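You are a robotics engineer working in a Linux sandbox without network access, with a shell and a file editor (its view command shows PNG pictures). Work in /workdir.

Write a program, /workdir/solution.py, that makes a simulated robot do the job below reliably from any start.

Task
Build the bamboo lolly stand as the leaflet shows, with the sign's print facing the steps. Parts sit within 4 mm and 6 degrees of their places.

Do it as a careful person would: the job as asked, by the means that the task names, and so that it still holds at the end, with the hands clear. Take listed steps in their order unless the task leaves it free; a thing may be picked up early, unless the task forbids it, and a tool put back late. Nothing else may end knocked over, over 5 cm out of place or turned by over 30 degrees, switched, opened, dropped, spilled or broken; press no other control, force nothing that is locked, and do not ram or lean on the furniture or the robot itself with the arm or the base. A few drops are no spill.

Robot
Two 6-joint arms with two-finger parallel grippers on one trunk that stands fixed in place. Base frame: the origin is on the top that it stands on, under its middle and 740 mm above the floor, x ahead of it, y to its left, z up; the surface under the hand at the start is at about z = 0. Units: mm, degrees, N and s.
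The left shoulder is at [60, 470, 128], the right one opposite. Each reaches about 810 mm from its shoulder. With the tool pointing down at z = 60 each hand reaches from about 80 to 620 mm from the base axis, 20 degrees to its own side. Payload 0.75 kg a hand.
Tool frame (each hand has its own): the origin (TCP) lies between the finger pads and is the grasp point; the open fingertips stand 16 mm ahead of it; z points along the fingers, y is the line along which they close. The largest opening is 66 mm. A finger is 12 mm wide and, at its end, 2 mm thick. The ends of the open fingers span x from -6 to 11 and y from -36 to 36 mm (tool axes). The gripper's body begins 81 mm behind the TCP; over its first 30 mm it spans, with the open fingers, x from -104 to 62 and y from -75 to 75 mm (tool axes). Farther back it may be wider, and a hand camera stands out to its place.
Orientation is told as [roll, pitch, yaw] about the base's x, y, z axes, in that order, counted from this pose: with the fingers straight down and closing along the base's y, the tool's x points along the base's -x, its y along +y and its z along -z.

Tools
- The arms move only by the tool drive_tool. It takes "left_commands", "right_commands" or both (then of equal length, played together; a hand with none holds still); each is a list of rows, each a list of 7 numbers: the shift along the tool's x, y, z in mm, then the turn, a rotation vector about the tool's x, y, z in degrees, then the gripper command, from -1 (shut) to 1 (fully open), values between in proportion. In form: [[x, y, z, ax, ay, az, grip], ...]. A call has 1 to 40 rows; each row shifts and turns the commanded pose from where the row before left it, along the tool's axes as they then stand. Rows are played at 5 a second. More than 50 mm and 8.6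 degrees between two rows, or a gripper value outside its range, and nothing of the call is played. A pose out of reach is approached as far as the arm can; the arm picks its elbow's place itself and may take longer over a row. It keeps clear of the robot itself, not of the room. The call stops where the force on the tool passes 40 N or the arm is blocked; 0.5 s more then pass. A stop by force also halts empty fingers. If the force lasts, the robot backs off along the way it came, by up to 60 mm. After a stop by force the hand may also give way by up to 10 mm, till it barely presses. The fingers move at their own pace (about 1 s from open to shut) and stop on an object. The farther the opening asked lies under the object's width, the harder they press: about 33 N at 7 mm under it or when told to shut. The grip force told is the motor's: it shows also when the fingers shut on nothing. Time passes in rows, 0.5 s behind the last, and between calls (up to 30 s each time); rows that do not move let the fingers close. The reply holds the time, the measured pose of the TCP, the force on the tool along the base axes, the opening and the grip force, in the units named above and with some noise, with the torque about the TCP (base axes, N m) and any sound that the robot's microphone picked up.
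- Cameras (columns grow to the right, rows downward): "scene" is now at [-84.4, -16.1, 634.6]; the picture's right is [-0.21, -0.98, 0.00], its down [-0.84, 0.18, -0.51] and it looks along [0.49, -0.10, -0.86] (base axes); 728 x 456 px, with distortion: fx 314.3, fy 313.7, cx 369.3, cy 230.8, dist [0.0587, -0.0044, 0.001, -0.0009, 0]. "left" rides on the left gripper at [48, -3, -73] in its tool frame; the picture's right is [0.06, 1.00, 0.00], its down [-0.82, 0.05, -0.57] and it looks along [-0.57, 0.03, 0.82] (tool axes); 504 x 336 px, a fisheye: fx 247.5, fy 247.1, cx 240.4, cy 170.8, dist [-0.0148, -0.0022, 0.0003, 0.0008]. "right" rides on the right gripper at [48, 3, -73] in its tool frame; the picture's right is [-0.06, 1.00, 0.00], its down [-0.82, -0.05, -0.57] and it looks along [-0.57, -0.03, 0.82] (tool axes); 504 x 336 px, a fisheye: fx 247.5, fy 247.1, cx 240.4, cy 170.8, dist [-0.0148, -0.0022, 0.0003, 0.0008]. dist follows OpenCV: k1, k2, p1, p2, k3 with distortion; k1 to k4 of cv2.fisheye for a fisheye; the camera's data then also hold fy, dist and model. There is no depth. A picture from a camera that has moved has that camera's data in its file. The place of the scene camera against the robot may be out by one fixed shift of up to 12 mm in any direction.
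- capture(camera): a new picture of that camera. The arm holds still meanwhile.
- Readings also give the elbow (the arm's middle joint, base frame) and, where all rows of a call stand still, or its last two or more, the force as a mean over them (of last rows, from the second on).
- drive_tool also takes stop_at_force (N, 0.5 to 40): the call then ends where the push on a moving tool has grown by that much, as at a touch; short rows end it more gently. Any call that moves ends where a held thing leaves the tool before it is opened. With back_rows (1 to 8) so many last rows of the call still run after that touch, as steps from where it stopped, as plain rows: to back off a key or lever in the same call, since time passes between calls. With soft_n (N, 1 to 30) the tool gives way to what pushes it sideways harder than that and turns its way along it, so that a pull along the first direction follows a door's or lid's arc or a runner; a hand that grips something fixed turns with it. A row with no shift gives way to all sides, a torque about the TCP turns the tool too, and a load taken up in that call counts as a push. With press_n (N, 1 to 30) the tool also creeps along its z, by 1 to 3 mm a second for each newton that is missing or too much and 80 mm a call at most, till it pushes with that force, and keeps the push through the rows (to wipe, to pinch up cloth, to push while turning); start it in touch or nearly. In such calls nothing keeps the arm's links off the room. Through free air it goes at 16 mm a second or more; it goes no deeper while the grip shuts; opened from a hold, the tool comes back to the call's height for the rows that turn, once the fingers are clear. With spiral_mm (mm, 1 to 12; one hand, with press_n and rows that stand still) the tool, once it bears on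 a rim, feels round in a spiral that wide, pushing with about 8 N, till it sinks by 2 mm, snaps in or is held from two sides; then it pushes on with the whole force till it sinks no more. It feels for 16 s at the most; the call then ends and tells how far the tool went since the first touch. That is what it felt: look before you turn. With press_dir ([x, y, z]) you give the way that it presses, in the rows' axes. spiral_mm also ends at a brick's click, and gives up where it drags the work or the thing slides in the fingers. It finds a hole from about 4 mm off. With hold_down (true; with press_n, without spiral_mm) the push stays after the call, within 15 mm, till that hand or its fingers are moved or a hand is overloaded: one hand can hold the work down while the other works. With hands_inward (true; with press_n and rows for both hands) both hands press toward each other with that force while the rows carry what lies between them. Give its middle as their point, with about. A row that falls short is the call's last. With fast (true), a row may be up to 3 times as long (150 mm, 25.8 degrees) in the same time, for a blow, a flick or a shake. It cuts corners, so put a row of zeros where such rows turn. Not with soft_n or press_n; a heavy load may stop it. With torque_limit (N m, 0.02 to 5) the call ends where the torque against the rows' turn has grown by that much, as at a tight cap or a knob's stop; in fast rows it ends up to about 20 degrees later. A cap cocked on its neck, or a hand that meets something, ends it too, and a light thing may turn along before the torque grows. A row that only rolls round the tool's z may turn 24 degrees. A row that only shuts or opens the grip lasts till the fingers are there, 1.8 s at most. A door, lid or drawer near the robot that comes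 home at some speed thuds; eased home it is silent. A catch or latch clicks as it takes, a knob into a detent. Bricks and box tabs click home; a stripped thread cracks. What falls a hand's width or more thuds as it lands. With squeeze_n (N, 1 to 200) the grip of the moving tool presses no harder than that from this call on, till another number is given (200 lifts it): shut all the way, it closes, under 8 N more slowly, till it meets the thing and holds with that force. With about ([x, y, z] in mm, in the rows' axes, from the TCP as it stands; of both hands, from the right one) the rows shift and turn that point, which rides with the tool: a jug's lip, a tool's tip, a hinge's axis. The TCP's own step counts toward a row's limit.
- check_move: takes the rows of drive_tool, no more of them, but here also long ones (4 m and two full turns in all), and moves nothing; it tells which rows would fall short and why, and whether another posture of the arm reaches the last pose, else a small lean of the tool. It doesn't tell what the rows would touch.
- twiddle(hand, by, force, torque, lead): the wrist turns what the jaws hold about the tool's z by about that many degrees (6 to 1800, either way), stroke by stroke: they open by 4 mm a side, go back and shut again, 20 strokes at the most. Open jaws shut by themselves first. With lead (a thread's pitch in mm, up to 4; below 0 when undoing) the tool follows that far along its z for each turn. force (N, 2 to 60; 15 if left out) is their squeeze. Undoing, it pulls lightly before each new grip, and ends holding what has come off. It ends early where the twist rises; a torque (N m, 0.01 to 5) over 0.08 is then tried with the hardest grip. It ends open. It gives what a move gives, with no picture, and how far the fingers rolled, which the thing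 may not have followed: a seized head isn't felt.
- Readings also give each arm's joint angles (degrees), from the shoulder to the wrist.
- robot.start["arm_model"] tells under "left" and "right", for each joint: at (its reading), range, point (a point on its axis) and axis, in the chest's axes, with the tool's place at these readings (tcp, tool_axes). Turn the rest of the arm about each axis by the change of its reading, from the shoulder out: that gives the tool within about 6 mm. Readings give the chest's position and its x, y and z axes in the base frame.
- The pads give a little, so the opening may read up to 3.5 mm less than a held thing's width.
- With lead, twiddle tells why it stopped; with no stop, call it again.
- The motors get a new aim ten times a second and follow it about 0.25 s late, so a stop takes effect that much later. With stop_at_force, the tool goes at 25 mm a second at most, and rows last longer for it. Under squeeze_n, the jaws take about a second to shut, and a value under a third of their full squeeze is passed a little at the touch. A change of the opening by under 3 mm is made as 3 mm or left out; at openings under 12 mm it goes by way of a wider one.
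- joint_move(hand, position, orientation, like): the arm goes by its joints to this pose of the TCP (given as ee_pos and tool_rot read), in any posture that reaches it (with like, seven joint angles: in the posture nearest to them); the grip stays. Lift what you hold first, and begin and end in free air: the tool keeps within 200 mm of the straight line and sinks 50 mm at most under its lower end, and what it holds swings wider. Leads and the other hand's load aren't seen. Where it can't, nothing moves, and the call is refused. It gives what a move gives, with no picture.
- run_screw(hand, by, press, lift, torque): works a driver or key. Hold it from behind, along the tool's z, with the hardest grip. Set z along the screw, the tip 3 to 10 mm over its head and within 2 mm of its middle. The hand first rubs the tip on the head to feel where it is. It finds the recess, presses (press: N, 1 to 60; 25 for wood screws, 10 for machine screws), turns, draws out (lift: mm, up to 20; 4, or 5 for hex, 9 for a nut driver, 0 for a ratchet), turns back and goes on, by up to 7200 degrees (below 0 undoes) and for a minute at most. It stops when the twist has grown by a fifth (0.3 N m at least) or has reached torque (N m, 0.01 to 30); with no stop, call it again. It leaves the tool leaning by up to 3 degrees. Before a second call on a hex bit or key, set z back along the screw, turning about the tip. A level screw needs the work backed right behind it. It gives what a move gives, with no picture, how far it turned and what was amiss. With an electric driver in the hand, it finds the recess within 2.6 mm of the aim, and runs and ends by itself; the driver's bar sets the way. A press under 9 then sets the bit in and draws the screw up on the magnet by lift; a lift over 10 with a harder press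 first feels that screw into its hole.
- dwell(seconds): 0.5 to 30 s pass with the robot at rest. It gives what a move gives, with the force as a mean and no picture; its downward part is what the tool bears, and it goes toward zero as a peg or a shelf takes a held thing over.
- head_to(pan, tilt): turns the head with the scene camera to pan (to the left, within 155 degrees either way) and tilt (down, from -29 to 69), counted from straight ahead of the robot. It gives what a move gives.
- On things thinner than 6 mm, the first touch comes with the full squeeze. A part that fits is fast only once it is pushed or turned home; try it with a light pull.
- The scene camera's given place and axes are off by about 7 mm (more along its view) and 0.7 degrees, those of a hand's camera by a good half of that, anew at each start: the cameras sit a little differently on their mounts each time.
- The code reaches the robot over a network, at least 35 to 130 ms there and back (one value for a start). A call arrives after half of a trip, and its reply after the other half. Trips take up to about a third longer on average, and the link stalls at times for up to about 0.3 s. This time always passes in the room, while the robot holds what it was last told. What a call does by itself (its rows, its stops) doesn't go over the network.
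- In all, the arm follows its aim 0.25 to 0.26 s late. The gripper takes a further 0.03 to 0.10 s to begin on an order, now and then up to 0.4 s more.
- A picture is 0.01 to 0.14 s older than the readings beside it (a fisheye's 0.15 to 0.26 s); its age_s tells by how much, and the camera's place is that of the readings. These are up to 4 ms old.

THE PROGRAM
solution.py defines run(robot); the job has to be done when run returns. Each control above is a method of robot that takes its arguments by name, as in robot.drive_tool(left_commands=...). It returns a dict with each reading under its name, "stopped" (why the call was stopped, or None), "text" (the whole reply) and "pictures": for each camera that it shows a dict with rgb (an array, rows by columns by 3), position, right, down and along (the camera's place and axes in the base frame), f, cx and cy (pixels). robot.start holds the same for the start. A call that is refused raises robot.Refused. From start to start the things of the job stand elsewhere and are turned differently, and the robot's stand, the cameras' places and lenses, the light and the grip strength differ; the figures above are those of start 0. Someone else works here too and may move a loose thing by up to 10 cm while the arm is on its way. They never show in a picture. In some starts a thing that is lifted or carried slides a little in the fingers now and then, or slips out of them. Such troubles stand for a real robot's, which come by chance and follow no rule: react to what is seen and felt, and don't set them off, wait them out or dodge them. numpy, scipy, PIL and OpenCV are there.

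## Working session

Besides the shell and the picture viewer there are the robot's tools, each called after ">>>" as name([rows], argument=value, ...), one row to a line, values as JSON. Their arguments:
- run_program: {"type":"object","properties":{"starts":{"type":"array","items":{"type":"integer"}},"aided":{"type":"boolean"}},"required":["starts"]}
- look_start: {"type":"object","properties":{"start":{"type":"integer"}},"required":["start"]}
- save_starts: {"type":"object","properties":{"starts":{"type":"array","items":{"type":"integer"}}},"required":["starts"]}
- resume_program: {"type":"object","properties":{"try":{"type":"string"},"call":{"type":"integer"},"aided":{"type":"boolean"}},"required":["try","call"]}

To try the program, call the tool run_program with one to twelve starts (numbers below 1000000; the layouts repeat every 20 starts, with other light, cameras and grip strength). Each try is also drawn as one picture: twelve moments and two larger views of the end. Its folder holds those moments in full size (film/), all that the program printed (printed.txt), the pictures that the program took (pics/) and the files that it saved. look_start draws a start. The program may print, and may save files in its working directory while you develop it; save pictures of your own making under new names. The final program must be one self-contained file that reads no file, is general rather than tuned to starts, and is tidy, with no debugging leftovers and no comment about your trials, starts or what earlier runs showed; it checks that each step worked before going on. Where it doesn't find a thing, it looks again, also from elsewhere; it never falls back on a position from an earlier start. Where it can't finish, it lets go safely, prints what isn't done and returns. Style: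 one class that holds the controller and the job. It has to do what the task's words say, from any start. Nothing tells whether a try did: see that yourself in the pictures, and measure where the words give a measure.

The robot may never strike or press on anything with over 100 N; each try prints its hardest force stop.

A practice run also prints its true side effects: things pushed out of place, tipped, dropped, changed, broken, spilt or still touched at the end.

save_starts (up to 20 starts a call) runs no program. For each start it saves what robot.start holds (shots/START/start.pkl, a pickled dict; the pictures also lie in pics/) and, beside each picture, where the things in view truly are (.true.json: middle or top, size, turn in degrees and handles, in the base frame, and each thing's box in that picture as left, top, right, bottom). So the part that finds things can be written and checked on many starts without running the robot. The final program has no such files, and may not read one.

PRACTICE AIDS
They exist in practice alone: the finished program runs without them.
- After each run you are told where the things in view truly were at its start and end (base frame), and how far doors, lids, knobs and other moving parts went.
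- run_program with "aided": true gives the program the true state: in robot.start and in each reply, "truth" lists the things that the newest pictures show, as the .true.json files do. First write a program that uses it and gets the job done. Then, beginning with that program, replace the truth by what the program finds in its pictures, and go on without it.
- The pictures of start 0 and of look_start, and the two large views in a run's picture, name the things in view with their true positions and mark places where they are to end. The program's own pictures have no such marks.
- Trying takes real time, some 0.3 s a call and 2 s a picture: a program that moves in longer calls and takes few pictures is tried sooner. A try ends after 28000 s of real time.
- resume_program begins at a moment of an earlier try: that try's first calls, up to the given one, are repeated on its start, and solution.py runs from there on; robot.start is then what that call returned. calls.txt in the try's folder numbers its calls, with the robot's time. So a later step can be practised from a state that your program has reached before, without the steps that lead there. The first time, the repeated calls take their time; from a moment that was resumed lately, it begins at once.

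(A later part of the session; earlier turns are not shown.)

View /workdir/runs/002_start1/pics/000_scene.png

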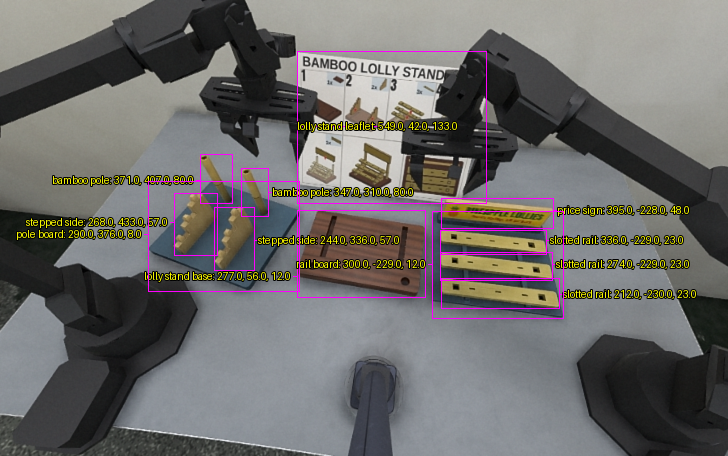

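```bash
cd /workdir; mkdir -p dev; cat > dev/ov.py <<'E'
import pickle, json, numpy as np, cv2
ims=[]
for s in range(20):
    st=pickle.load(open(f'shots/{s}/start.pkl','rb'))
    im=st['pictures']['scene']['rgb'][:,:,::-1].copy()
    cv2.putText(im,str(s),(10,440),0,1,(0,0,255),2)
    ims.append(im)
    t=json.load(open(f'shots/{s}/pics/000_scene.true.json'))
    p=st['pictures']['scene']
    print(s, p['position'], p['f'], p['rgb'].shape, st['head pan, tilt'], st['left_ee_pos'], st['right_ee_pos'], st['chest position'], st['arm_model']['left']['point'][1])
    for th in t['things']:
        print('    ',th['name'],th['centre'],th['size'],th['yaw'],th['foot_top_z'])
for k in range(0,20,4):
    cv2.imwrite(f'dev/ov{k}.png',np.vstack([np.hstack(ims[k:k+2]),np.hstack(ims[k+2:k+4])]))
E
python3 dev/ov.py
```

```text
0 [-84.4 -16.1 634.6] 314.3 (456, 728, 3) [-12.0, 59.6] [341.5, 94.6, 219.0] [298.2, -191.1, 302.9] [-0.0, 0.1, 128.0] [60.0, 470.0, 0.0]
     lolly stand base [321.0, -57.0, 12.0] [260.0, 170.0, 24.0] 93.0 [0.0, 24.0]
     stepped side [307.0, 331.0, 57.0] [12.0, 113.0, 103.0] -90.0 [5.0, 108.0]
     bamboo pole [414.0, 330.0, 80.0] [18.0, 17.0, 150.0] -90.0 [5.0, 155.0]
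     stepped side [306.0, 231.0, 57.0] [12.0, 113.0, 103.0] -90.0 [5.0, 108.0]
     bamboo pole [413.0, 230.0, 80.0] [18.0, 17.0, 150.0] -90.0 [5.0, 155.0]
     slotted rail [273.0, -396.0, 23.0] [230.0, 32.0, 9.0] -79.0 [18.0, 27.0]
     slotted rail [334.0, -384.0, 23.0] [230.0, 32.0, 9.0] -79.0 [18.0, 27.0]
     slotted rail [394.0, -372.0, 23.0] [230.0, 32.0, 9.0] -79.0 [18.0, 27.0]
     price sign [452.0, -360.0, 48.0] [230.0, 12.0, 73.0] -79.0 [11.0, 84.0]
     pole board [341.0, 280.0, 8.0] [250.0, 220.0, 16.0] -90.0 [0.0, 16.0]
     lolly stand leaflet [616.0, -10.0, 133.0] [420.0, 193.0, 265.0] -90.0 [0.0, 265.0]
     rail board [359.0, -379.0, 12.0] [260.0, 230.0, 24.0] -79.0 [0.0, 24.0]
1 [-80.2  10.8 637.8] 317.8 (456, 728, 3) [7.7, 57.3] [288.3, 205.9, 281.3] [279.1, -79.7, 257.7] [0.0, -0.1, 127.9] [60.0, 470.0, 0.0]
     lolly stand base [277.0, 56.0, 12.0] [260.0, 170.0, 24.0] 88.0 [0.0, 24.0]
     stepped side [268.0, 433.0, 57.0] [12.0, 113.0, 103.0] -104.0 [5.0, 108.0]
     bamboo pole [371.0, 407.0, 80.0] [18.0, 17.0, 150.0] -104.0 [5.0, 155.0]
     stepped side [244.0, 336.0, 57.0] [12.0, 113.0, 103.0] -104.0 [5.0, 108.0]
     bamboo pole [347.0, 310.0, 80.0] [18.0, 17.0, 150.0] -104.0 [5.0, 155.0]
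     slotted rail [212.0, -230.0, 23.0] [230.0, 32.0, 9.0] -89.0 [18.0, 27.0]
     slotted rail [274.0, -229.0, 23.0] [230.0, 32.0, 9.0] -89.0 [18.0, 27.0]
     slotted rail [336.0, -229.0, 23.0] [230.0, 32.0, 9.0] -89.0 [18.0, 27.0]
     price sign [395.0, -228.0, 48.0] [230.0, 12.0, 73.0] -89.0 [11.0, 84.0]
     rail board [300.0, -229.0, 12.0] [260.0, 230.0, 24.0] -89.0 [0.0, 24.0]
     pole board [290.0, 376.0, 8.0] [250.0, 220.0, 16.0] -104.0 [0.0, 16.0]
     lolly stand leaflet [549.0, 42.0, 133.0] [420.0, 193.0, 265.0] -91.0 [0.0, 265.0]
2 [-84.3 -13.  634.1] 370.7 (456, 728, 3) [-9.7, 60.0] [345.5, 80.1, 219.1] [363.5, -206.8, 219.5] [0.2, -0.2, 128.1] [60.0, 470.0, 0.0]
     lolly stand base [325.0, -49.0, 12.0] [260.0, 170.0, 24.0] -85.0 [0.0, 24.0]
     stepped side [260.0, 307.0, 57.0] [12.0, 113.0, 103.0] -91.0 [5.0, 108.0]
     bamboo pole [367.0, 305.0, 80.0] [18.0, 17.0, 150.0] -91.0 [5.0, 155.0]
     stepped side [258.0, 207.0, 57.0] [12.0, 113.0, 103.0] -91.0 [5.0, 108.0]
     bamboo pole [365.0, 205.0, 80.0] [18.0, 17.0, 150.0] -91.0 [5.0, 155.0]
     slotted rail [213.0, -338.0, 23.0] [230.0, 32.0, 9.0] -91.0 [18.0, 27.0]
     slotted rail [275.0, -340.0, 23.0] [230.0, 32.0, 9.0] -91.0 [18.0, 27.0]
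     slotted rail [337.0, -341.0, 23.0] [230.0, 32.0, 9.0] -91.0 [18.0, 27.0]
     price sign [396.0, -342.0, 48.0] [230.0, 12.0, 73.0] -91.0 [11.0, 84.0]
     rail board [301.0, -340.0, 12.0] [260.0, 230.0, 24.0] -91.0 [0.0, 24.0]
     lolly stand leaflet [576.0, -80.0, 133.0] [420.0, 193.0, 265.0] -92.0 [0.0, 265.0]
     pole board [294.0, 256.0, 8.0] [250.0, 220.0, 16.0] -91.0 [0.0, 16.0]
3 [-84.1   1.3 633.4] 372.2 (456, 728, 3) [0.9, 60.5] [326.1, 138.5, 259.0] [308.5, -174.3, 292.6] [-0.2, 0.0, 128.1] [60.0, 470.0, 0.0]
     lolly stand base [239.0, -26.0, 12.0] [260.0, 170.0, 24.0] 169.0 [0.0, 24.0]
     stepped side [251.0, 361.0, 57.0] [12.0, 113.0, 103.0] -86.0 [5.0, 108.0]
     bamboo pole [358.0, 368.0, 80.0] [18.0, 17.0, 150.0] -86.0 [5.0, 155.0]
     stepped side [258.0, 261.0, 57.0] [12.0, 113.0, 103.0] -86.0 [5.0, 108.0]
     bamboo pole [365.0, 268.0, 80.0] [18.0, 17.0, 150.0] -86.0 [5.0, 155.0]
     slotted rail [221.0, -322.0, 23.0] [230.0, 32.0, 9.0] -92.0 [18.0, 27.0]
     slotted rail [283.0, -324.0, 23.0] [230.0, 32.0, 9.0] -92.0 [18.0, 27.0]
     slotted rail [345.0, -326.0, 23.0] [230.0, 32.0, 9.0] -92.0 [18.0, 27.0]
     price sign [403.0, -329.0, 48.0] [230.0, 12.0, 73.0] -92.0 [11.0, 84.0]
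     pole board [290.0, 313.0, 8.0] [250.0, 220.0, 16.0] -86.0 [0.0, 16.0]
     rail board [309.0, -325.0, 12.0] [260.0, 230.0, 24.0] -92.0 [0.0, 24.0]
     lolly stand leaflet [557.0, -96.0, 133.0] [420.0, 193.0, 265.0] -87.0 [0.0, 265.0]
4 [-74.   -4.2 643.9] 304.0 (456, 728, 3) [-2.7, 53.1] [311.6, 170.2, 276.9] [335.7, -113.6, 259.0] [0.0, 0.1, 128.0] [60.0, 470.0, 0.0]
     lolly stand base [336.0, 81.0, 12.0] [260.0, 170.0, 24.0] 17.0 [0.0, 24.0]
     stepped side [315.0, 429.0, 57.0] [12.0, 113.0, 103.0] -93.0 [5.0, 108.0]
     bamboo pole [422.0, 423.0, 80.0] [18.0, 17.0, 150.0] -93.0 [5.0, 155.0]
     stepped side [309.0, 329.0, 57.0] [12.0, 113.0, 103.0] -93.0 [5.0, 108.0]
     bamboo pole [416.0, 323.0, 80.0] [18.0, 17.0, 150.0] -93.0 [5.0, 155.0]
     slotted rail [276.0, -234.0, 23.0] [230.0, 32.0, 9.0] -99.0 [18.0, 27.0]
     slotted rail [337.0, -244.0, 23.0] [230.0, 32.0, 9.0] -99.0 [18.0, 27.0]
     slotted rail [399.0, -253.0, 23.0] [230.0, 32.0, 9.0] -99.0 [18.0, 27.0]
     price sign [457.0, -262.0, 48.0] [230.0, 12.0, 73.0] -99.0 [11.0, 84.0]
     rail board [363.0, -248.0, 12.0] [260.0, 230.0, 24.0] -99.0 [0.0, 24.0]
     pole board [347.0, 377.0, 8.0] [250.0, 220.0, 16.0] -93.0 [0.0, 16.0]
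     lolly stand leaflet [627.0, 70.0, 133.0] [420.0, 193.0, 265.0] -90.0 [0.0, 265.0]
5 [-77.6 -13.1 640.8] 373.2 (456, 728, 3) [-9.0, 55.2] [346.2, 76.1, 219.0] [352.2, -225.0, 220.4] [0.1, -0.0, 128.2] [60.0, 470.0, 0.0]
     lolly stand base [361.0, -56.0, 12.0] [260.0, 170.0, 24.0] 93.0 [0.0, 24.0]
     stepped side [310.0, 284.0, 57.0] [12.0, 113.0, 103.0] -89.0 [5.0, 108.0]
     bamboo pole [417.0, 286.0, 80.0] [18.0, 17.0, 150.0] -89.0 [5.0, 155.0]
     stepped side [312.0, 184.0, 57.0] [12.0, 113.0, 103.0] -89.0 [5.0, 108.0]
     bamboo pole [419.0, 186.0, 80.0] [18.0, 17.0, 150.0] -89.0 [5.0, 155.0]
     slotted rail [266.0, -336.0, 23.0] [230.0, 32.0, 9.0] -91.0 [18.0, 27.0]
     slotted rail [328.0, -338.0, 23.0] [230.0, 32.0, 9.0] -91.0 [18.0, 27.0]
     slotted rail [390.0, -339.0, 23.0] [230.0, 32.0, 9.0] -91.0 [18.0, 27.0]
     price sign [449.0, -341.0, 48.0] [230.0, 12.0, 73.0] -91.0 [11.0, 84.0]
     rail board [354.0, -339.0, 12.0] [260.0, 230.0, 24.0] -91.0 [0.0, 24.0]
     pole board [346.0, 234.0, 8.0] [250.0, 220.0, 16.0] -89.0 [0.0, 16.0]
     lolly stand leaflet [613.0, -45.0, 133.0] [420.0, 193.0, 265.0] -86.0 [0.0, 265.0]
6 [-80.4   8.9 637.4] 333.9 (456, 728, 3) [6.4, 57.6] [359.6, 214.2, 220.3] [350.0, -54.0, 218.1] [-0.0, -0.0, 127.9] [60.0, 470.0, 0.0]
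     lolly stand base [336.0, 46.0, 12.0] [260.0, 170.0, 24.0] -156.0 [0.0, 24.0]
     stepped side [297.0, 436.0, 57.0] [12.0, 113.0, 103.0] -82.0 [5.0, 108.0]
     bamboo pole [403.0, 451.0, 80.0] [18.0, 17.0, 150.0] -82.0 [5.0, 155.0]
     stepped side [312.0, 337.0, 57.0] [12.0, 113.0, 103.0] -82.0 [5.0, 108.0]
     bamboo pole [418.0, 352.0, 80.0] [18.0, 17.0, 150.0] -82.0 [5.0, 155.0]
     slotted rail [271.0, -267.0, 23.0] [230.0, 32.0, 9.0] -88.0 [18.0, 27.0]
     slotted rail [333.0, -265.0, 23.0] [230.0, 32.0, 9.0] -88.0 [18.0, 27.0]
     slotted rail [395.0, -262.0, 23.0] [230.0, 32.0, 9.0] -88.0 [18.0, 27.0]
     price sign [454.0, -260.0, 48.0] [230.0, 12.0, 73.0] -88.0 [11.0, 84.0]
     pole board [339.0, 391.0, 8.0] [250.0, 220.0, 16.0] -82.0 [0.0, 16.0]
     rail board [359.0, -264.0, 12.0] [260.0, 230.0, 24.0] -88.0 [0.0, 24.0]
     lolly stand leaflet [613.0, 67.0, 133.0] [420.0, 193.0, 265.0] -88.0 [0.0, 265.0]
7 [-73.7 -17.9 646.3] 372.2 (456, 728, 3) [-11.7, 51.5] [351.5, 47.8, 218.4] [369.8, -195.2, 220.3] [-0.1, 0.1, 128.0] [60.0, 470.0, 0.0]
     lolly stand base [322.0, -91.0, 12.0] [260.0, 170.0, 24.0] 176.0 [0.0, 24.0]
     stepped side [299.0, 291.0, 57.0] [12.0, 113.0, 103.0] -84.0 [5.0, 108.0]
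     bamboo pole [405.0, 302.0, 80.0] [18.0, 17.0, 150.0] -84.0 [5.0, 155.0]
     stepped side [309.0, 192.0, 57.0] [12.0, 113.0, 103.0] -84.0 [5.0, 108.0]
     bamboo pole [416.0, 203.0, 80.0] [18.0, 17.0, 150.0] -84.0 [5.0, 155.0]
     slotted rail [274.0, -354.0, 23.0] [230.0, 32.0, 9.0] -92.0 [18.0, 27.0]
     slotted rail [336.0, -356.0, 23.0] [230.0, 32.0, 9.0] -92.0 [18.0, 27.0]
     slotted rail [398.0, -358.0, 23.0] [230.0, 32.0, 9.0] -92.0 [18.0, 27.0]
     price sign [457.0, -360.0, 48.0] [230.0, 12.0, 73.0] -92.0 [11.0, 84.0]
     rail board [362.0, -357.0, 12.0] [260.0, 230.0, 24.0] -92.0 [0.0, 24.0]
     lolly stand leaflet [607.0, 30.0, 133.0] [420.0, 193.0, 265.0] -87.0 [0.0, 265.0]
     pole board [339.0, 245.0, 8.0] [250.0, 220.0, 16.0] -84.0 [0.0, 16.0]
8 [-91.2  -9.4 627.9] 286.5 (456, 728, 3) [-7.7, 64.9] [318.0, 156.3, 288.5] [269.3, -105.2, 277.2] [0.0, 0.1, 128.0] [60.0, 470.0, 0.0]
     lolly stand base [311.0, 14.0, 12.0] [260.0, 170.0, 24.0] -177.0 [0.0, 24.0]
     stepped side [249.0, 382.0, 57.0] [12.0, 113.0, 103.0] -81.0 [5.0, 108.0]
     bamboo pole [355.0, 399.0, 80.0] [18.0, 17.0, 150.0] -81.0 [5.0, 155.0]
     stepped side [265.0, 283.0, 57.0] [12.0, 113.0, 103.0] -81.0 [5.0, 108.0]
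     bamboo pole [371.0, 300.0, 80.0] [18.0, 17.0, 150.0] -81.0 [5.0, 155.0]
     slotted rail [216.0, -295.0, 23.0] [230.0, 32.0, 9.0] -88.0 [18.0, 27.0]
     slotted rail [278.0, -293.0, 23.0] [230.0, 32.0, 9.0] -88.0 [18.0, 27.0]
     slotted rail [340.0, -290.0, 23.0] [230.0, 32.0, 9.0] -88.0 [18.0, 27.0]
     price sign [399.0, -288.0, 48.0] [230.0, 12.0, 73.0] -88.0 [11.0, 84.0]
     rail board [304.0, -292.0, 12.0] [260.0, 230.0, 24.0] -88.0 [0.0, 24.0]
     pole board [292.0, 338.0, 8.0] [250.0, 220.0, 16.0] -81.0 [0.0, 16.0]
     lolly stand leaflet [572.0, -13.0, 133.0] [420.0, 193.0, 265.0] -88.0 [0.0, 265.0]
9 [-72.2   7.6 646.3] 311.9 (456, 728, 3) [4.9, 51.5] [331.3, 125.8, 261.5] [332.7, -120.9, 238.7] [-0.1, 0.1, 127.9] [60.0, 470.0, 0.0]
     lolly stand base [311.0, -4.0, 12.0] [260.0, 170.0, 24.0] -93.0 [0.0, 24.0]
     stepped side [314.0, 353.0, 57.0] [12.0, 113.0, 103.0] -91.0 [5.0, 108.0]
     bamboo pole [421.0, 351.0, 80.0] [18.0, 17.0, 150.0] -91.0 [5.0, 155.0]
     stepped side [313.0, 253.0, 57.0] [12.0, 113.0, 103.0] -91.0 [5.0, 108.0]
     bamboo pole [420.0, 251.0, 80.0] [18.0, 17.0, 150.0] -91.0 [5.0, 155.0]
     slotted rail [269.0, -305.0, 23.0] [230.0, 32.0, 9.0] -85.0 [18.0, 27.0]
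     slotted rail [331.0, -299.0, 23.0] [230.0, 32.0, 9.0] -85.0 [18.0, 27.0]
     slotted rail [393.0, -294.0, 23.0] [230.0, 32.0, 9.0] -85.0 [18.0, 27.0]
     price sign [451.0, -288.0, 48.0] [230.0, 12.0, 73.0] -85.0 [11.0, 84.0]
     rail board [357.0, -297.0, 12.0] [260.0, 230.0, 24.0] -85.0 [0.0, 24.0]
     pole board [349.0, 302.0, 8.0] [250.0, 220.0, 16.0] -91.0 [0.0, 16.0]
     lolly stand leaflet [597.0, -30.0, 133.0] [420.0, 193.0, 265.0] -90.0 [0.0, 265.0]
10 [-81.3   2.7 636. ] 319.9 (456, 728, 3) [2.0, 58.6] [318.7, 155.0, 266.0] [280.5, -74.1, 270.1] [-0.2, 0.1, 128.0] [60.0, 470.0, 0.0]
     lolly stand base [287.0, 35.0, 12.0] [260.0, 170.0, 24.0] -172.0 [0.0, 24.0]
     stepped side [266.0, 391.0, 57.0] [12.0, 113.0, 103.0] -99.0 [5.0, 108.0]
     bamboo pole [372.0, 375.0, 80.0] [18.0, 17.0, 150.0] -99.0 [5.0, 155.0]
     stepped side [251.0, 292.0, 57.0] [12.0, 113.0, 103.0] -99.0 [5.0, 108.0]
     bamboo pole [356.0, 276.0, 80.0] [18.0, 17.0, 150.0] -99.0 [5.0, 155.0]
     slotted rail [227.0, -277.0, 23.0] [230.0, 32.0, 9.0] -101.0 [18.0, 27.0]
     slotted rail [288.0, -288.0, 23.0] [230.0, 32.0, 9.0] -101.0 [18.0, 27.0]
     slotted rail [348.0, -300.0, 23.0] [230.0, 32.0, 9.0] -101.0 [18.0, 27.0]
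     price sign [406.0, -312.0, 48.0] [230.0, 12.0, 73.0] -101.0 [11.0, 84.0]
     lolly stand leaflet [557.0, 102.0, 133.0] [420.0, 193.0, 265.0] -95.0 [0.0, 265.0]
     pole board [293.0, 336.0, 8.0] [250.0, 220.0, 16.0] -99.0 [0.0, 16.0]
     rail board [313.0, -293.0, 12.0] [260.0, 230.0, 24.0] -101.0 [0.0, 24.0]
11 [-70.  -18.2 651.2] 336.4 (456, 728, 3) [-11.4, 48.4] [345.9, 75.7, 218.2] [287.3, -207.8, 317.6] [-0.0, -0.0, 128.0] [60.0, 470.0, 0.0]
     lolly stand base [315.0, -104.0, 12.0] [260.0, 170.0, 24.0] -82.0 [0.0, 24.0]
     stepped side [312.0, 272.0, 57.0] [12.0, 113.0, 103.0] -90.0 [5.0, 108.0]
     bamboo pole [419.0, 272.0, 80.0] [18.0, 17.0, 150.0] -90.0 [5.0, 155.0]
     stepped side [311.0, 172.0, 57.0] [12.0, 113.0, 103.0] -90.0 [5.0, 108.0]
     bamboo pole [418.0, 172.0, 80.0] [18.0, 17.0, 150.0] -90.0 [5.0, 155.0]
     slotted rail [271.0, -414.0, 23.0] [230.0, 32.0, 9.0] -87.0 [18.0, 27.0]
     slotted rail [333.0, -411.0, 23.0] [230.0, 32.0, 9.0] -87.0 [18.0, 27.0]
     slotted rail [395.0, -409.0, 23.0] [230.0, 32.0, 9.0] -87.0 [18.0, 27.0]
     price sign [454.0, -406.0, 48.0] [230.0, 12.0, 73.0] -87.0 [11.0, 84.0]
     pole board [347.0, 222.0, 8.0] [250.0, 220.0, 16.0] -90.0 [0.0, 16.0]
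     lolly stand leaflet [609.0, -71.0, 133.0] [420.0, 193.0, 265.0] -90.0 [0.0, 265.0]
     rail board [359.0, -410.0, 12.0] [260.0, 230.0, 24.0] -87.0 [0.0, 24.0]
12 [-77.8  11.6 640.5] 275.9 (456, 728, 3) [8.0, 55.4] [371.3, 193.3, 219.6] [330.9, -125.6, 218.8] [-0.0, 0.1, 127.9] [60.0, 470.0, 0.0]
     lolly stand base [320.0, 58.0, 12.0] [260.0, 170.0, 24.0] 18.0 [0.0, 24.0]
     stepped side [309.0, 387.0, 57.0] [12.0, 113.0, 103.0] -89.0 [5.0, 108.0]
     bamboo pole [416.0, 389.0, 80.0] [18.0, 17.0, 150.0] -89.0 [5.0, 155.0]
     stepped side [310.0, 287.0, 57.0] [12.0, 113.0, 103.0] -89.0 [5.0, 108.0]
     bamboo pole [417.0, 289.0, 80.0] [18.0, 17.0, 150.0] -89.0 [5.0, 155.0]
     slotted rail [270.0, -259.0, 23.0] [230.0, 32.0, 9.0] -87.0 [18.0, 27.0]
     slotted rail [332.0, -257.0, 23.0] [230.0, 32.0, 9.0] -87.0 [18.0, 27.0]
     slotted rail [394.0, -254.0, 23.0] [230.0, 32.0, 9.0] -87.0 [18.0, 27.0]
     price sign [453.0, -251.0, 48.0] [230.0, 12.0, 73.0] -87.0 [11.0, 84.0]
     rail board [358.0, -255.0, 12.0] [260.0, 230.0, 24.0] -87.0 [0.0, 24.0]
     pole board [345.0, 338.0, 8.0] [250.0, 220.0, 16.0] -89.0 [0.0, 16.0]
     lolly stand leaflet [627.0, 65.0, 133.0] [420.0, 193.0, 265.0] -90.0 [0.0, 265.0]
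13 [-91.  -12.9 628.5] 372.8 (456, 728, 3) [-10.5, 64.4] [348.9, 61.7, 218.8] [390.2, -279.4, 220.3] [0.0, 0.0, 127.9] [60.0, 470.0, 0.0]
     lolly stand base [255.0, -73.0, 12.0] [260.0, 170.0, 24.0] 162.0 [0.0, 24.0]
     stepped side [266.0, 256.0, 57.0] [12.0, 113.0, 103.0] -90.0 [5.0, 108.0]
     bamboo pole [373.0, 255.0, 80.0] [18.0, 17.0, 150.0] -90.0 [5.0, 155.0]
     stepped side [265.0, 156.0, 57.0] [12.0, 113.0, 103.0] -90.0 [5.0, 108.0]
     bamboo pole [372.0, 155.0, 80.0] [18.0, 17.0, 150.0] -90.0 [5.0, 155.0]
     slotted rail [217.0, -391.0, 23.0] [230.0, 32.0, 9.0] -90.0 [18.0, 27.0]
     slotted rail [279.0, -392.0, 23.0] [230.0, 32.0, 9.0] -90.0 [18.0, 27.0]
     slotted rail [341.0, -392.0, 23.0] [230.0, 32.0, 9.0] -90.0 [18.0, 27.0]
     price sign [400.0, -393.0, 48.0] [230.0, 12.0, 73.0] -90.0 [11.0, 84.0]
     lolly stand leaflet [558.0, -210.0, 133.0] [420.0, 193.0, 265.0] -90.0 [0.0, 265.0]
     rail board [305.0, -392.0, 12.0] [260.0, 230.0, 24.0] -90.0 [0.0, 24.0]
     pole board [300.0, 206.0, 8.0] [250.0, 220.0, 16.0] -90.0 [0.0, 16.0]
14 [-93.6   4.1 625.7] 271.2 (456, 728, 3) [3.5, 66.7] [372.0, 192.5, 218.5] [331.0, -126.8, 218.2] [-0.1, -0.1, 128.0] [60.0, 470.0, 0.0]
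     lolly stand base [245.0, -14.0, 12.0] [260.0, 170.0, 24.0] -87.0 [0.0, 24.0]
     stepped side [263.0, 397.0, 57.0] [12.0, 113.0, 103.0] -99.0 [5.0, 108.0]
     bamboo pole [368.0, 380.0, 80.0] [18.0, 17.0, 150.0] -99.0 [5.0, 155.0]
     stepped side [246.0, 298.0, 57.0] [12.0, 113.0, 103.0] -99.0 [5.0, 108.0]
     bamboo pole [352.0, 281.0, 80.0] [18.0, 17.0, 150.0] -99.0 [5.0, 155.0]
     slotted rail [221.0, -335.0, 23.0] [230.0, 32.0, 9.0] -92.0 [18.0, 27.0]
     slotted rail [283.0, -337.0, 23.0] [230.0, 32.0, 9.0] -92.0 [18.0, 27.0]
     slotted rail [345.0, -339.0, 23.0] [230.0, 32.0, 9.0] -92.0 [18.0, 27.0]
     price sign [404.0, -341.0, 48.0] [230.0, 12.0, 73.0] -92.0 [11.0, 84.0]
     pole board [289.0, 342.0, 8.0] [250.0, 220.0, 16.0] -99.0 [0.0, 16.0]
     lolly stand leaflet [549.0, 13.0, 133.0] [420.0, 193.0, 265.0] -89.0 [0.0, 265.0]
     rail board [309.0, -338.0, 12.0] [260.0, 230.0, 24.0] -92.0 [0.0, 24.0]
15 [-64.5 -12.2 657.9] 280.8 (456, 728, 3) [-7.3, 44.3] [344.7, 83.9, 217.3] [369.8, -196.6, 219.3] [0.0, -0.1, 127.9] [60.0, 470.0, 0.0]
     lolly stand base [335.0, -48.0, 12.0] [260.0, 170.0, 24.0] -99.0 [0.0, 24.0]
     stepped side [315.0, 295.0, 57.0] [12.0, 113.0, 103.0] -90.0 [5.0, 108.0]
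     bamboo pole [422.0, 295.0, 80.0] [18.0, 17.0, 150.0] -90.0 [5.0, 155.0]
     stepped side [315.0, 195.0, 57.0] [12.0, 113.0, 103.0] -90.0 [5.0, 108.0]
     bamboo pole [422.0, 195.0, 80.0] [18.0, 17.0, 150.0] -90.0 [5.0, 155.0]
     slotted rail [274.0, -384.0, 23.0] [230.0, 32.0, 9.0] -84.0 [18.0, 27.0]
     slotted rail [335.0, -378.0, 23.0] [230.0, 32.0, 9.0] -84.0 [18.0, 27.0]
     slotted rail [397.0, -372.0, 23.0] [230.0, 32.0, 9.0] -84.0 [18.0, 27.0]
     price sign [456.0, -366.0, 48.0] [230.0, 12.0, 73.0] -84.0 [11.0, 84.0]
     pole board [350.0, 245.0, 8.0] [250.0, 220.0, 16.0] -90.0 [0.0, 16.0]
     rail board [361.0, -375.0, 12.0] [260.0, 230.0, 24.0] -84.0 [0.0, 24.0]
     lolly stand leaflet [603.0, 3.0, 133.0] [420.0, 193.0, 265.0] -97.0 [0.0, 265.0]
16 [-81.5  -5.1 636. ] 327.2 (456, 728, 3) [-3.7, 58.6] [332.3, 122.8, 219.5] [318.1, -155.6, 220.3] [0.0, 0.0, 128.0] [60.0, 470.0, 0.0]
     lolly stand base [297.0, -3.0, 12.0] [260.0, 170.0, 24.0] 45.0 [0.0, 24.0]
     stepped side [262.0, 368.0, 57.0] [12.0, 113.0, 103.0] -94.0 [5.0, 108.0]
     bamboo pole [368.0, 361.0, 80.0] [18.0, 17.0, 150.0] -94.0 [5.0, 155.0]
     stepped side [255.0, 268.0, 57.0] [12.0, 113.0, 103.0] -94.0 [5.0, 108.0]
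     bamboo pole [362.0, 261.0, 80.0] [18.0, 17.0, 150.0] -94.0 [5.0, 155.0]
     slotted rail [220.0, -305.0, 23.0] [230.0, 32.0, 9.0] -94.0 [18.0, 27.0]
     slotted rail [282.0, -309.0, 23.0] [230.0, 32.0, 9.0] -94.0 [18.0, 27.0]
     slotted rail [344.0, -314.0, 23.0] [230.0, 32.0, 9.0] -94.0 [18.0, 27.0]
     price sign [403.0, -318.0, 48.0] [230.0, 12.0, 73.0] -94.0 [11.0, 84.0]
     rail board [308.0, -311.0, 12.0] [260.0, 230.0, 24.0] -94.0 [0.0, 24.0]
     pole board [293.0, 316.0, 8.0] [250.0, 220.0, 16.0] -94.0 [0.0, 16.0]
     lolly stand leaflet [580.0, -19.0, 133.0] [420.0, 193.0, 265.0] -90.0 [0.0, 265.0]
17 [-78.3   1.7 639. ] 355.4 (456, 728, 3) [1.3, 56.5] [345.5, 76.3, 219.2] [293.7, -198.2, 301.5] [0.0, -0.0, 127.9] [60.0, 470.0, 0.0]
     lolly stand base [265.0, -36.0, 12.0] [260.0, 170.0, 24.0] 11.0 [0.0, 24.0]
     stepped side [252.0, 304.0, 57.0] [12.0, 113.0, 103.0] -86.0 [5.0, 108.0]
     bamboo pole [359.0, 310.0, 80.0] [18.0, 17.0, 150.0] -86.0 [5.0, 155.0]
     stepped side [258.0, 204.0, 57.0] [12.0, 113.0, 103.0] -86.0 [5.0, 108.0]
     bamboo pole [365.0, 211.0, 80.0] [18.0, 17.0, 150.0] -86.0 [5.0, 155.0]
     slotted rail [215.0, -329.0, 23.0] [230.0, 32.0, 9.0] -96.0 [18.0, 27.0]
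     slotted rail [277.0, -335.0, 23.0] [230.0, 32.0, 9.0] -96.0 [18.0, 27.0]
     slotted rail [339.0, -341.0, 23.0] [230.0, 32.0, 9.0] -96.0 [18.0, 27.0]
     price sign [397.0, -347.0, 48.0] [230.0, 12.0, 73.0] -96.0 [11.0, 84.0]
     pole board [290.0, 256.0, 8.0] [250.0, 220.0, 16.0] -86.0 [0.0, 16.0]
     lolly stand leaflet [578.0, -115.0, 133.0] [420.0, 193.0, 265.0] -90.0 [0.0, 265.0]
     rail board [303.0, -338.0, 12.0] [260.0, 230.0, 24.0] -96.0 [0.0, 24.0]
18 [-88.2   1.2 629.8] 366.2 (456, 728, 3) [1.0, 63.3] [348.1, 67.7, 218.6] [361.4, -210.3, 220.0] [0.2, -0.0, 128.0] [60.0, 470.0, 0.0]
     lolly stand base [296.0, -50.0, 12.0] [260.0, 170.0, 24.0] -56.0 [0.0, 24.0]
     stepped side [315.0, 295.0, 57.0] [12.0, 113.0, 103.0] -90.0 [5.0, 108.0]
     bamboo pole [422.0, 295.0, 80.0] [18.0, 17.0, 150.0] -90.0 [5.0, 155.0]
     stepped side [315.0, 195.0, 57.0] [12.0, 113.0, 103.0] -90.0 [5.0, 108.0]
     bamboo pole [422.0, 195.0, 80.0] [18.0, 17.0, 150.0] -90.0 [5.0, 155.0]
     slotted rail [276.0, -355.0, 23.0] [230.0, 32.0, 9.0] -93.0 [18.0, 27.0]
     slotted rail [338.0, -357.0, 23.0] [230.0, 32.0, 9.0] -93.0 [18.0, 27.0]
     slotted rail [400.0, -360.0, 23.0] [230.0, 32.0, 9.0] -93.0 [18.0, 27.0]
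     price sign [459.0, -363.0, 48.0] [230.0, 12.0, 73.0] -93.0 [11.0, 84.0]
     rail board [364.0, -358.0, 12.0] [260.0, 230.0, 24.0] -93.0 [0.0, 24.0]
     pole board [350.0, 245.0, 8.0] [250.0, 220.0, 16.0] -90.0 [0.0, 16.0]
     lolly stand leaflet [621.0, -69.0, 133.0] [420.0, 193.0, 265.0] -91.0 [0.0, 265.0]
19 [-77.7  -9.3 640.1] 335.5 (456, 728, 3) [-6.5, 55.7] [290.1, -1.7, 218.2] [282.0, -214.5, 302.6] [0.1, -0.1, 128.1] [60.0, 470.0, 0.0]
     lolly stand base [252.0, -97.0, 12.0] [260.0, 170.0, 24.0] 16.0 [0.0, 24.0]
     stepped side [269.0, 270.0, 57.0] [12.0, 113.0, 103.0] -92.0 [5.0, 108.0]
     bamboo pole [376.0, 265.0, 80.0] [18.0, 17.0, 150.0] -92.0 [5.0, 155.0]
     stepped side [265.0, 170.0, 57.0] [12.0, 113.0, 103.0] -92.0 [5.0, 108.0]
     bamboo pole [372.0, 165.0, 80.0] [18.0, 17.0, 150.0] -92.0 [5.0, 155.0]
     slotted rail [221.0, -411.0, 23.0] [230.0, 32.0, 9.0] -103.0 [18.0, 27.0]
     slotted rail [281.0, -425.0, 23.0] [230.0, 32.0, 9.0] -103.0 [18.0, 27.0]
     slotted rail [341.0, -439.0, 23.0] [230.0, 32.0, 9.0] -103.0 [18.0, 27.0]
     price sign [399.0, -453.0, 48.0] [230.0, 12.0, 73.0] -103.0 [11.0, 84.0]
     lolly stand leaflet [559.0, -4.0, 133.0] [420.0, 193.0, 265.0] -85.0 [0.0, 265.0]
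     pole board [302.0, 218.0, 8.0] [250.0, 220.0, 16.0] -92.0 [0.0, 16.0]
     rail board [306.0, -431.0, 12.0] [260.0, 230.0, 24.0] -103.0 [0.0, 24.0]
```

View /workdir/dev/ov0.png

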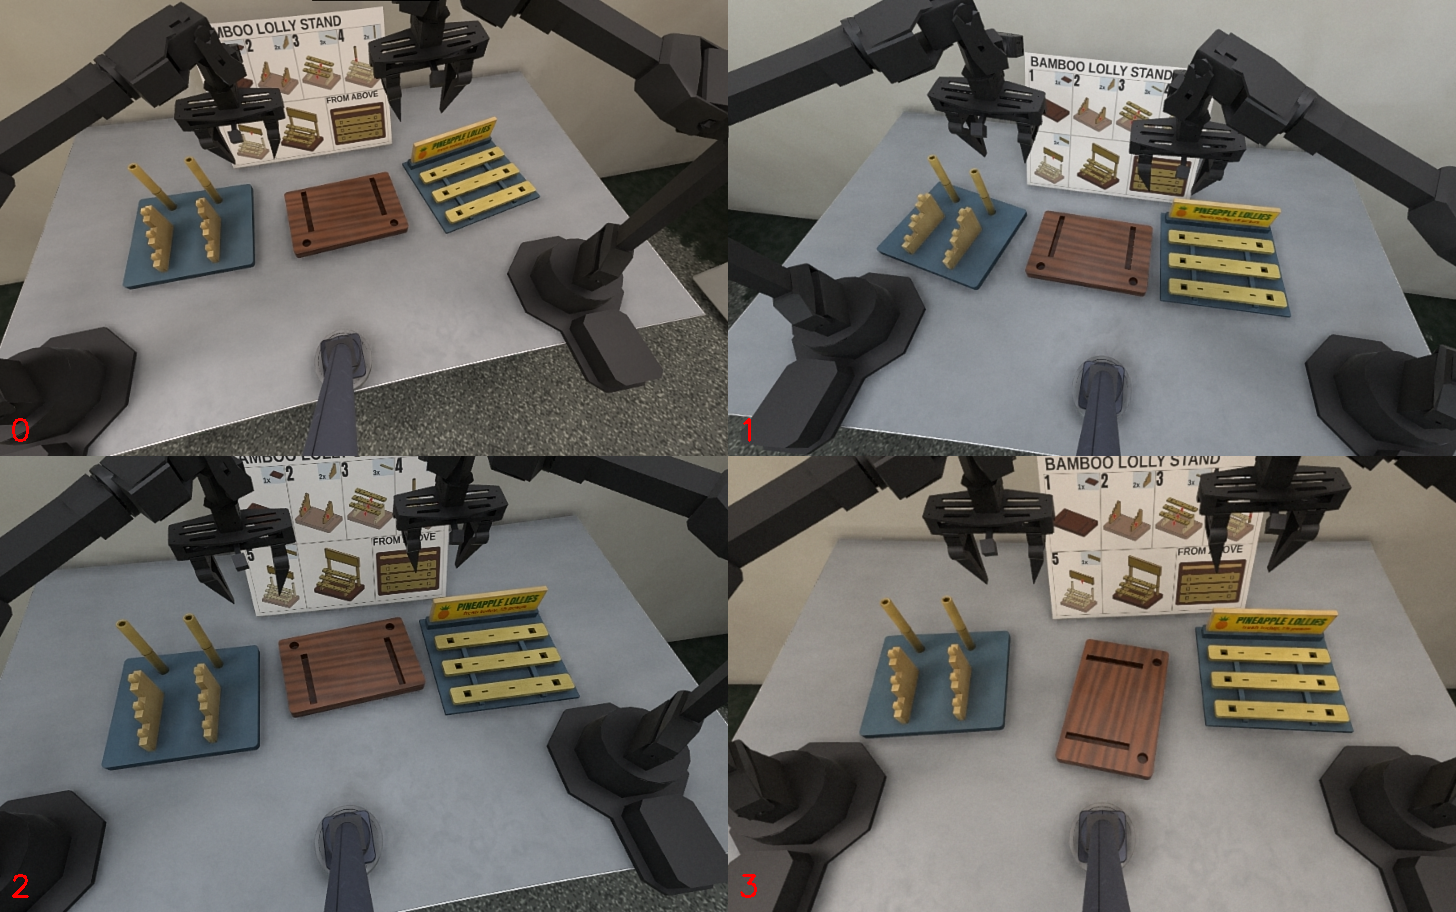

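View /workdir/dev/ov4.png

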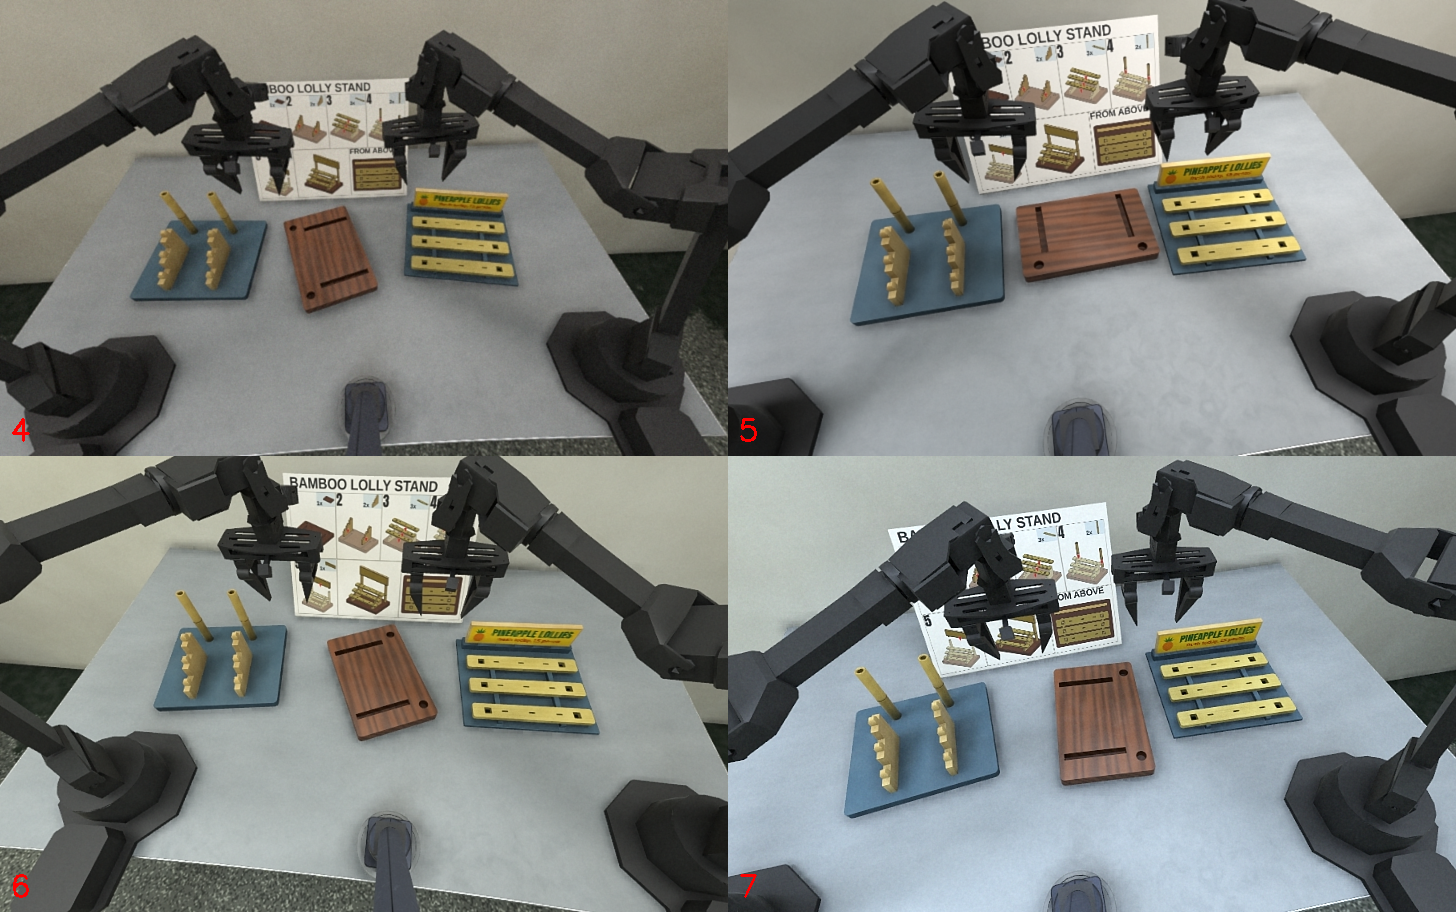

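View /workdir/dev/ov16.png

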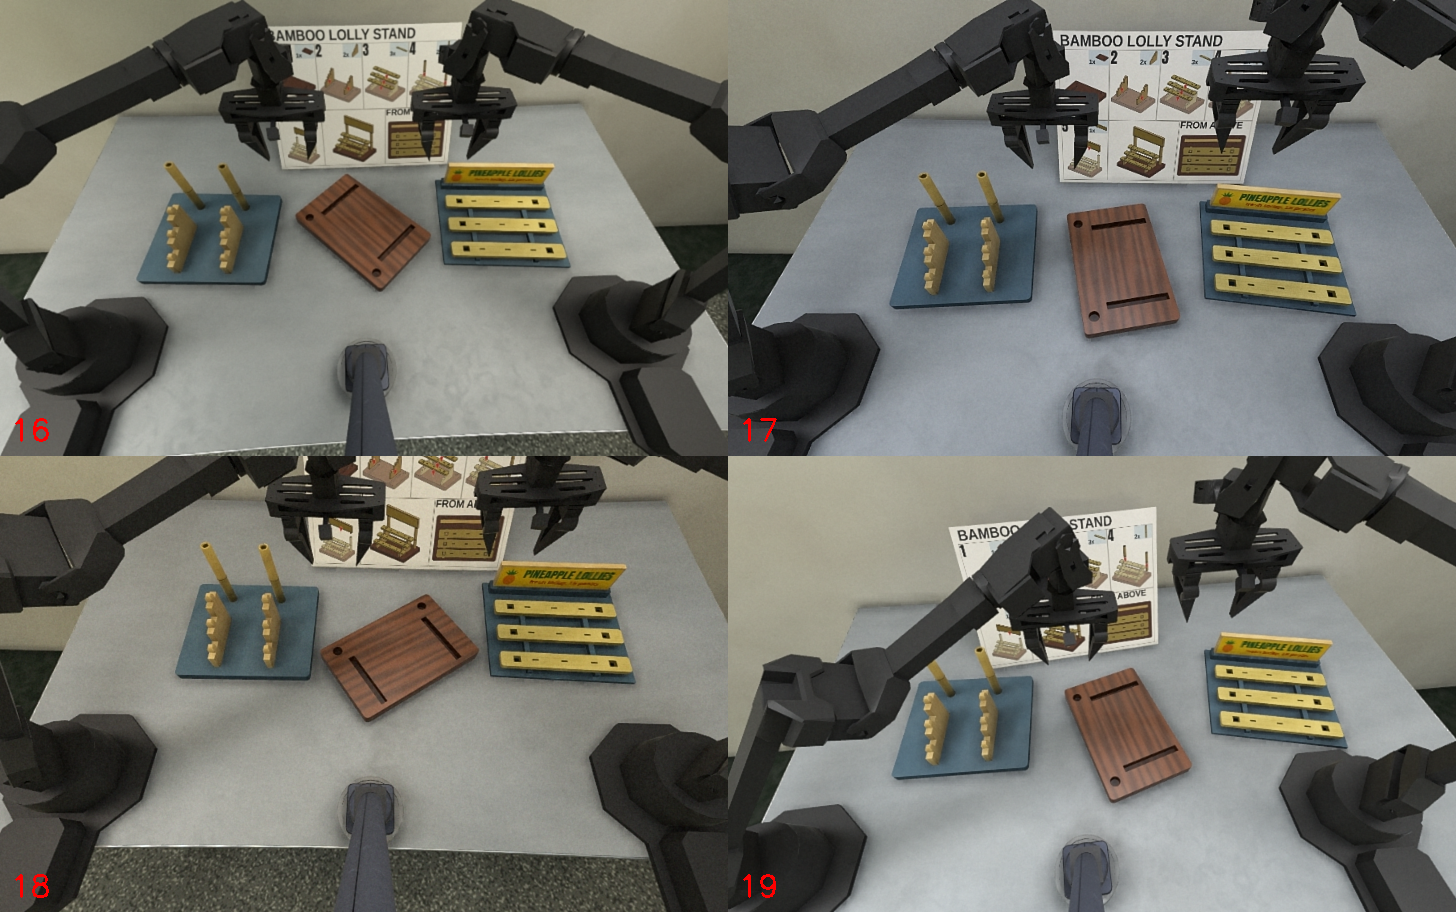

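```bash
cd /workdir; cat > solution.py <<'E'
import numpy as np, pickle, time
from scipy.spatial.transform import Rotation as Rot
R0=np.diag([-1.,1,-1])
def rpy(r): return Rot.from_euler('xyz',r,degrees=True).as_matrix()@R0
class C:
    def __init__(s,robot):
        s.r=robot; s.last=robot.start; s.log=[]
        s.cmd={h:(np.array(s.last[h+'_ee_pos'],float),rpy(s.last[h+'_tool_rot'])) for h in('left','right')}
        s.g={'left':1,'right':1}
    def go(s,h,p,r,step=30,**kw):
        p0,Ra=s.cmd[h]; p=np.array(p,float); Rb=rpy(r)
        rv=Rot.from_matrix(Ra.T@Rb).as_rotvec(degrees=True)
        n=int(max(1,np.ceil(np.linalg.norm(p-p0)/step),np.ceil(np.linalg.norm(rv)/7)))
        rows=[];R=Ra
        for i in range(n):
            rows.append(list(R.T@(p-p0)/n)+list(rv/n)+[s.g[h]])
            R=R@Rot.from_rotvec(rv/n,degrees=True).as_matrix()
        t=time.time()
        s.last=s.r.drive_tool(**{h+'_commands':rows},**kw)
        s.cmd[h]=(p,Rb)
        print(h,'cmd',p,r,'got',s.last[h+'_ee_pos'],s.last[h+'_tool_rot'],s.last[h+'_force'],s.last['stopped'],list(s.last['pictures']),'clock',s.last['clock'],round(time.time()-t,2))
    def cap(s,c):
        t=time.time()
        o=s.r.capture(camera=c); s.log.append(o)
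        print('cap',len(s.log)-1,c,round(time.time()-t,2),o.get('clock'))
        return o
def run(robot):
    c=C(robot)
    print([a for a in dir(robot) if not a.startswith('_')])
    T={}
    for t in robot.start['truth']: T.setdefault(t['name'],[]).append(t)
    print(robot.start['truth'])
    c.go('left',[300,350,300],[0,0,0]); print(c.last['text'])
    c.go('right',[300,-350,300],[0,0,0])
    o=robot.head_to(pan=0,tilt=35); print(o['text'], list(o['pictures']))
    o=c.cap('scene'); print(o['text'], list(o.keys()))
    o=robot.head_to(pan=0,tilt=58)
    c.cap('scene')
    L=np.array(T['lolly stand leaflet'][0]['centre'])
    for y,z in((-110,220),(0,220),(110,220),(110,130),(0,130),(-110,130)):
        c.go('right',[L[0]-130-(220-z)*0.4,L[1]+y,z+50],[0,-35,0]); c.cap('right')
    B=np.array(T['lolly stand base'][0]['centre'])
    c.go('right',[B[0],B[1],250],[0,0,0]); c.cap('right')
    c.go('right',[B[0]-30,B[1],130],[0,20,0]); c.cap('right')
    c.go('right',[B[0]-30,B[1]-80,80],[0,20,0]); c.cap('right')
    c.go('right',[B[0]-30,B[1]+80,80],[0,20,0]); c.cap('right')
    c.go('right',[B[0],B[1],200],[0,0,0])
    B=np.array(T['rail board'][0]['centre'])
    c.go('right',[B[0],B[1],200],[0,0,0]); c.cap('right')
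    c.go('right',[B[0]-60,B[1],130],[0,20,10]); c.cap('right')
    c.go('right',[B[0]-100,B[1]-70,70],[0,20,10]); c.cap('right')
    c.go('right',[B[0]-50,B[1],110],[0,-20,10]); c.cap('right')
    c.go('right',[B[0],B[1],200],[0,0,0])
    c.go('right',[B[0],B[1]+100,140],[0,0,-80]); c.cap('right')
    c.go('right',[B[0],B[1],250],[0,0,0])
    B=np.array(T['pole board'][0]['centre'])
    c.go('left',[B[0],B[1],250],[0,0,0]); c.cap('left')
    c.go('left',[B[0]-60,B[1],190],[0,20,0]); c.cap('left')
    c.go('left',[B[0]-30,B[1]+150,220],[0,0,-90]); c.cap('left')
    c.go('left',[B[0]-30,B[1]+160,120],[0,-25,-90]); c.cap('left')
    c.go('left',[B[0]-30,B[1]+150,250],[0,0,-90]); 
    c.cap('scene')
    pickle.dump(c.log,open('log.pkl','wb'))
E
```

```text
(no output)
```

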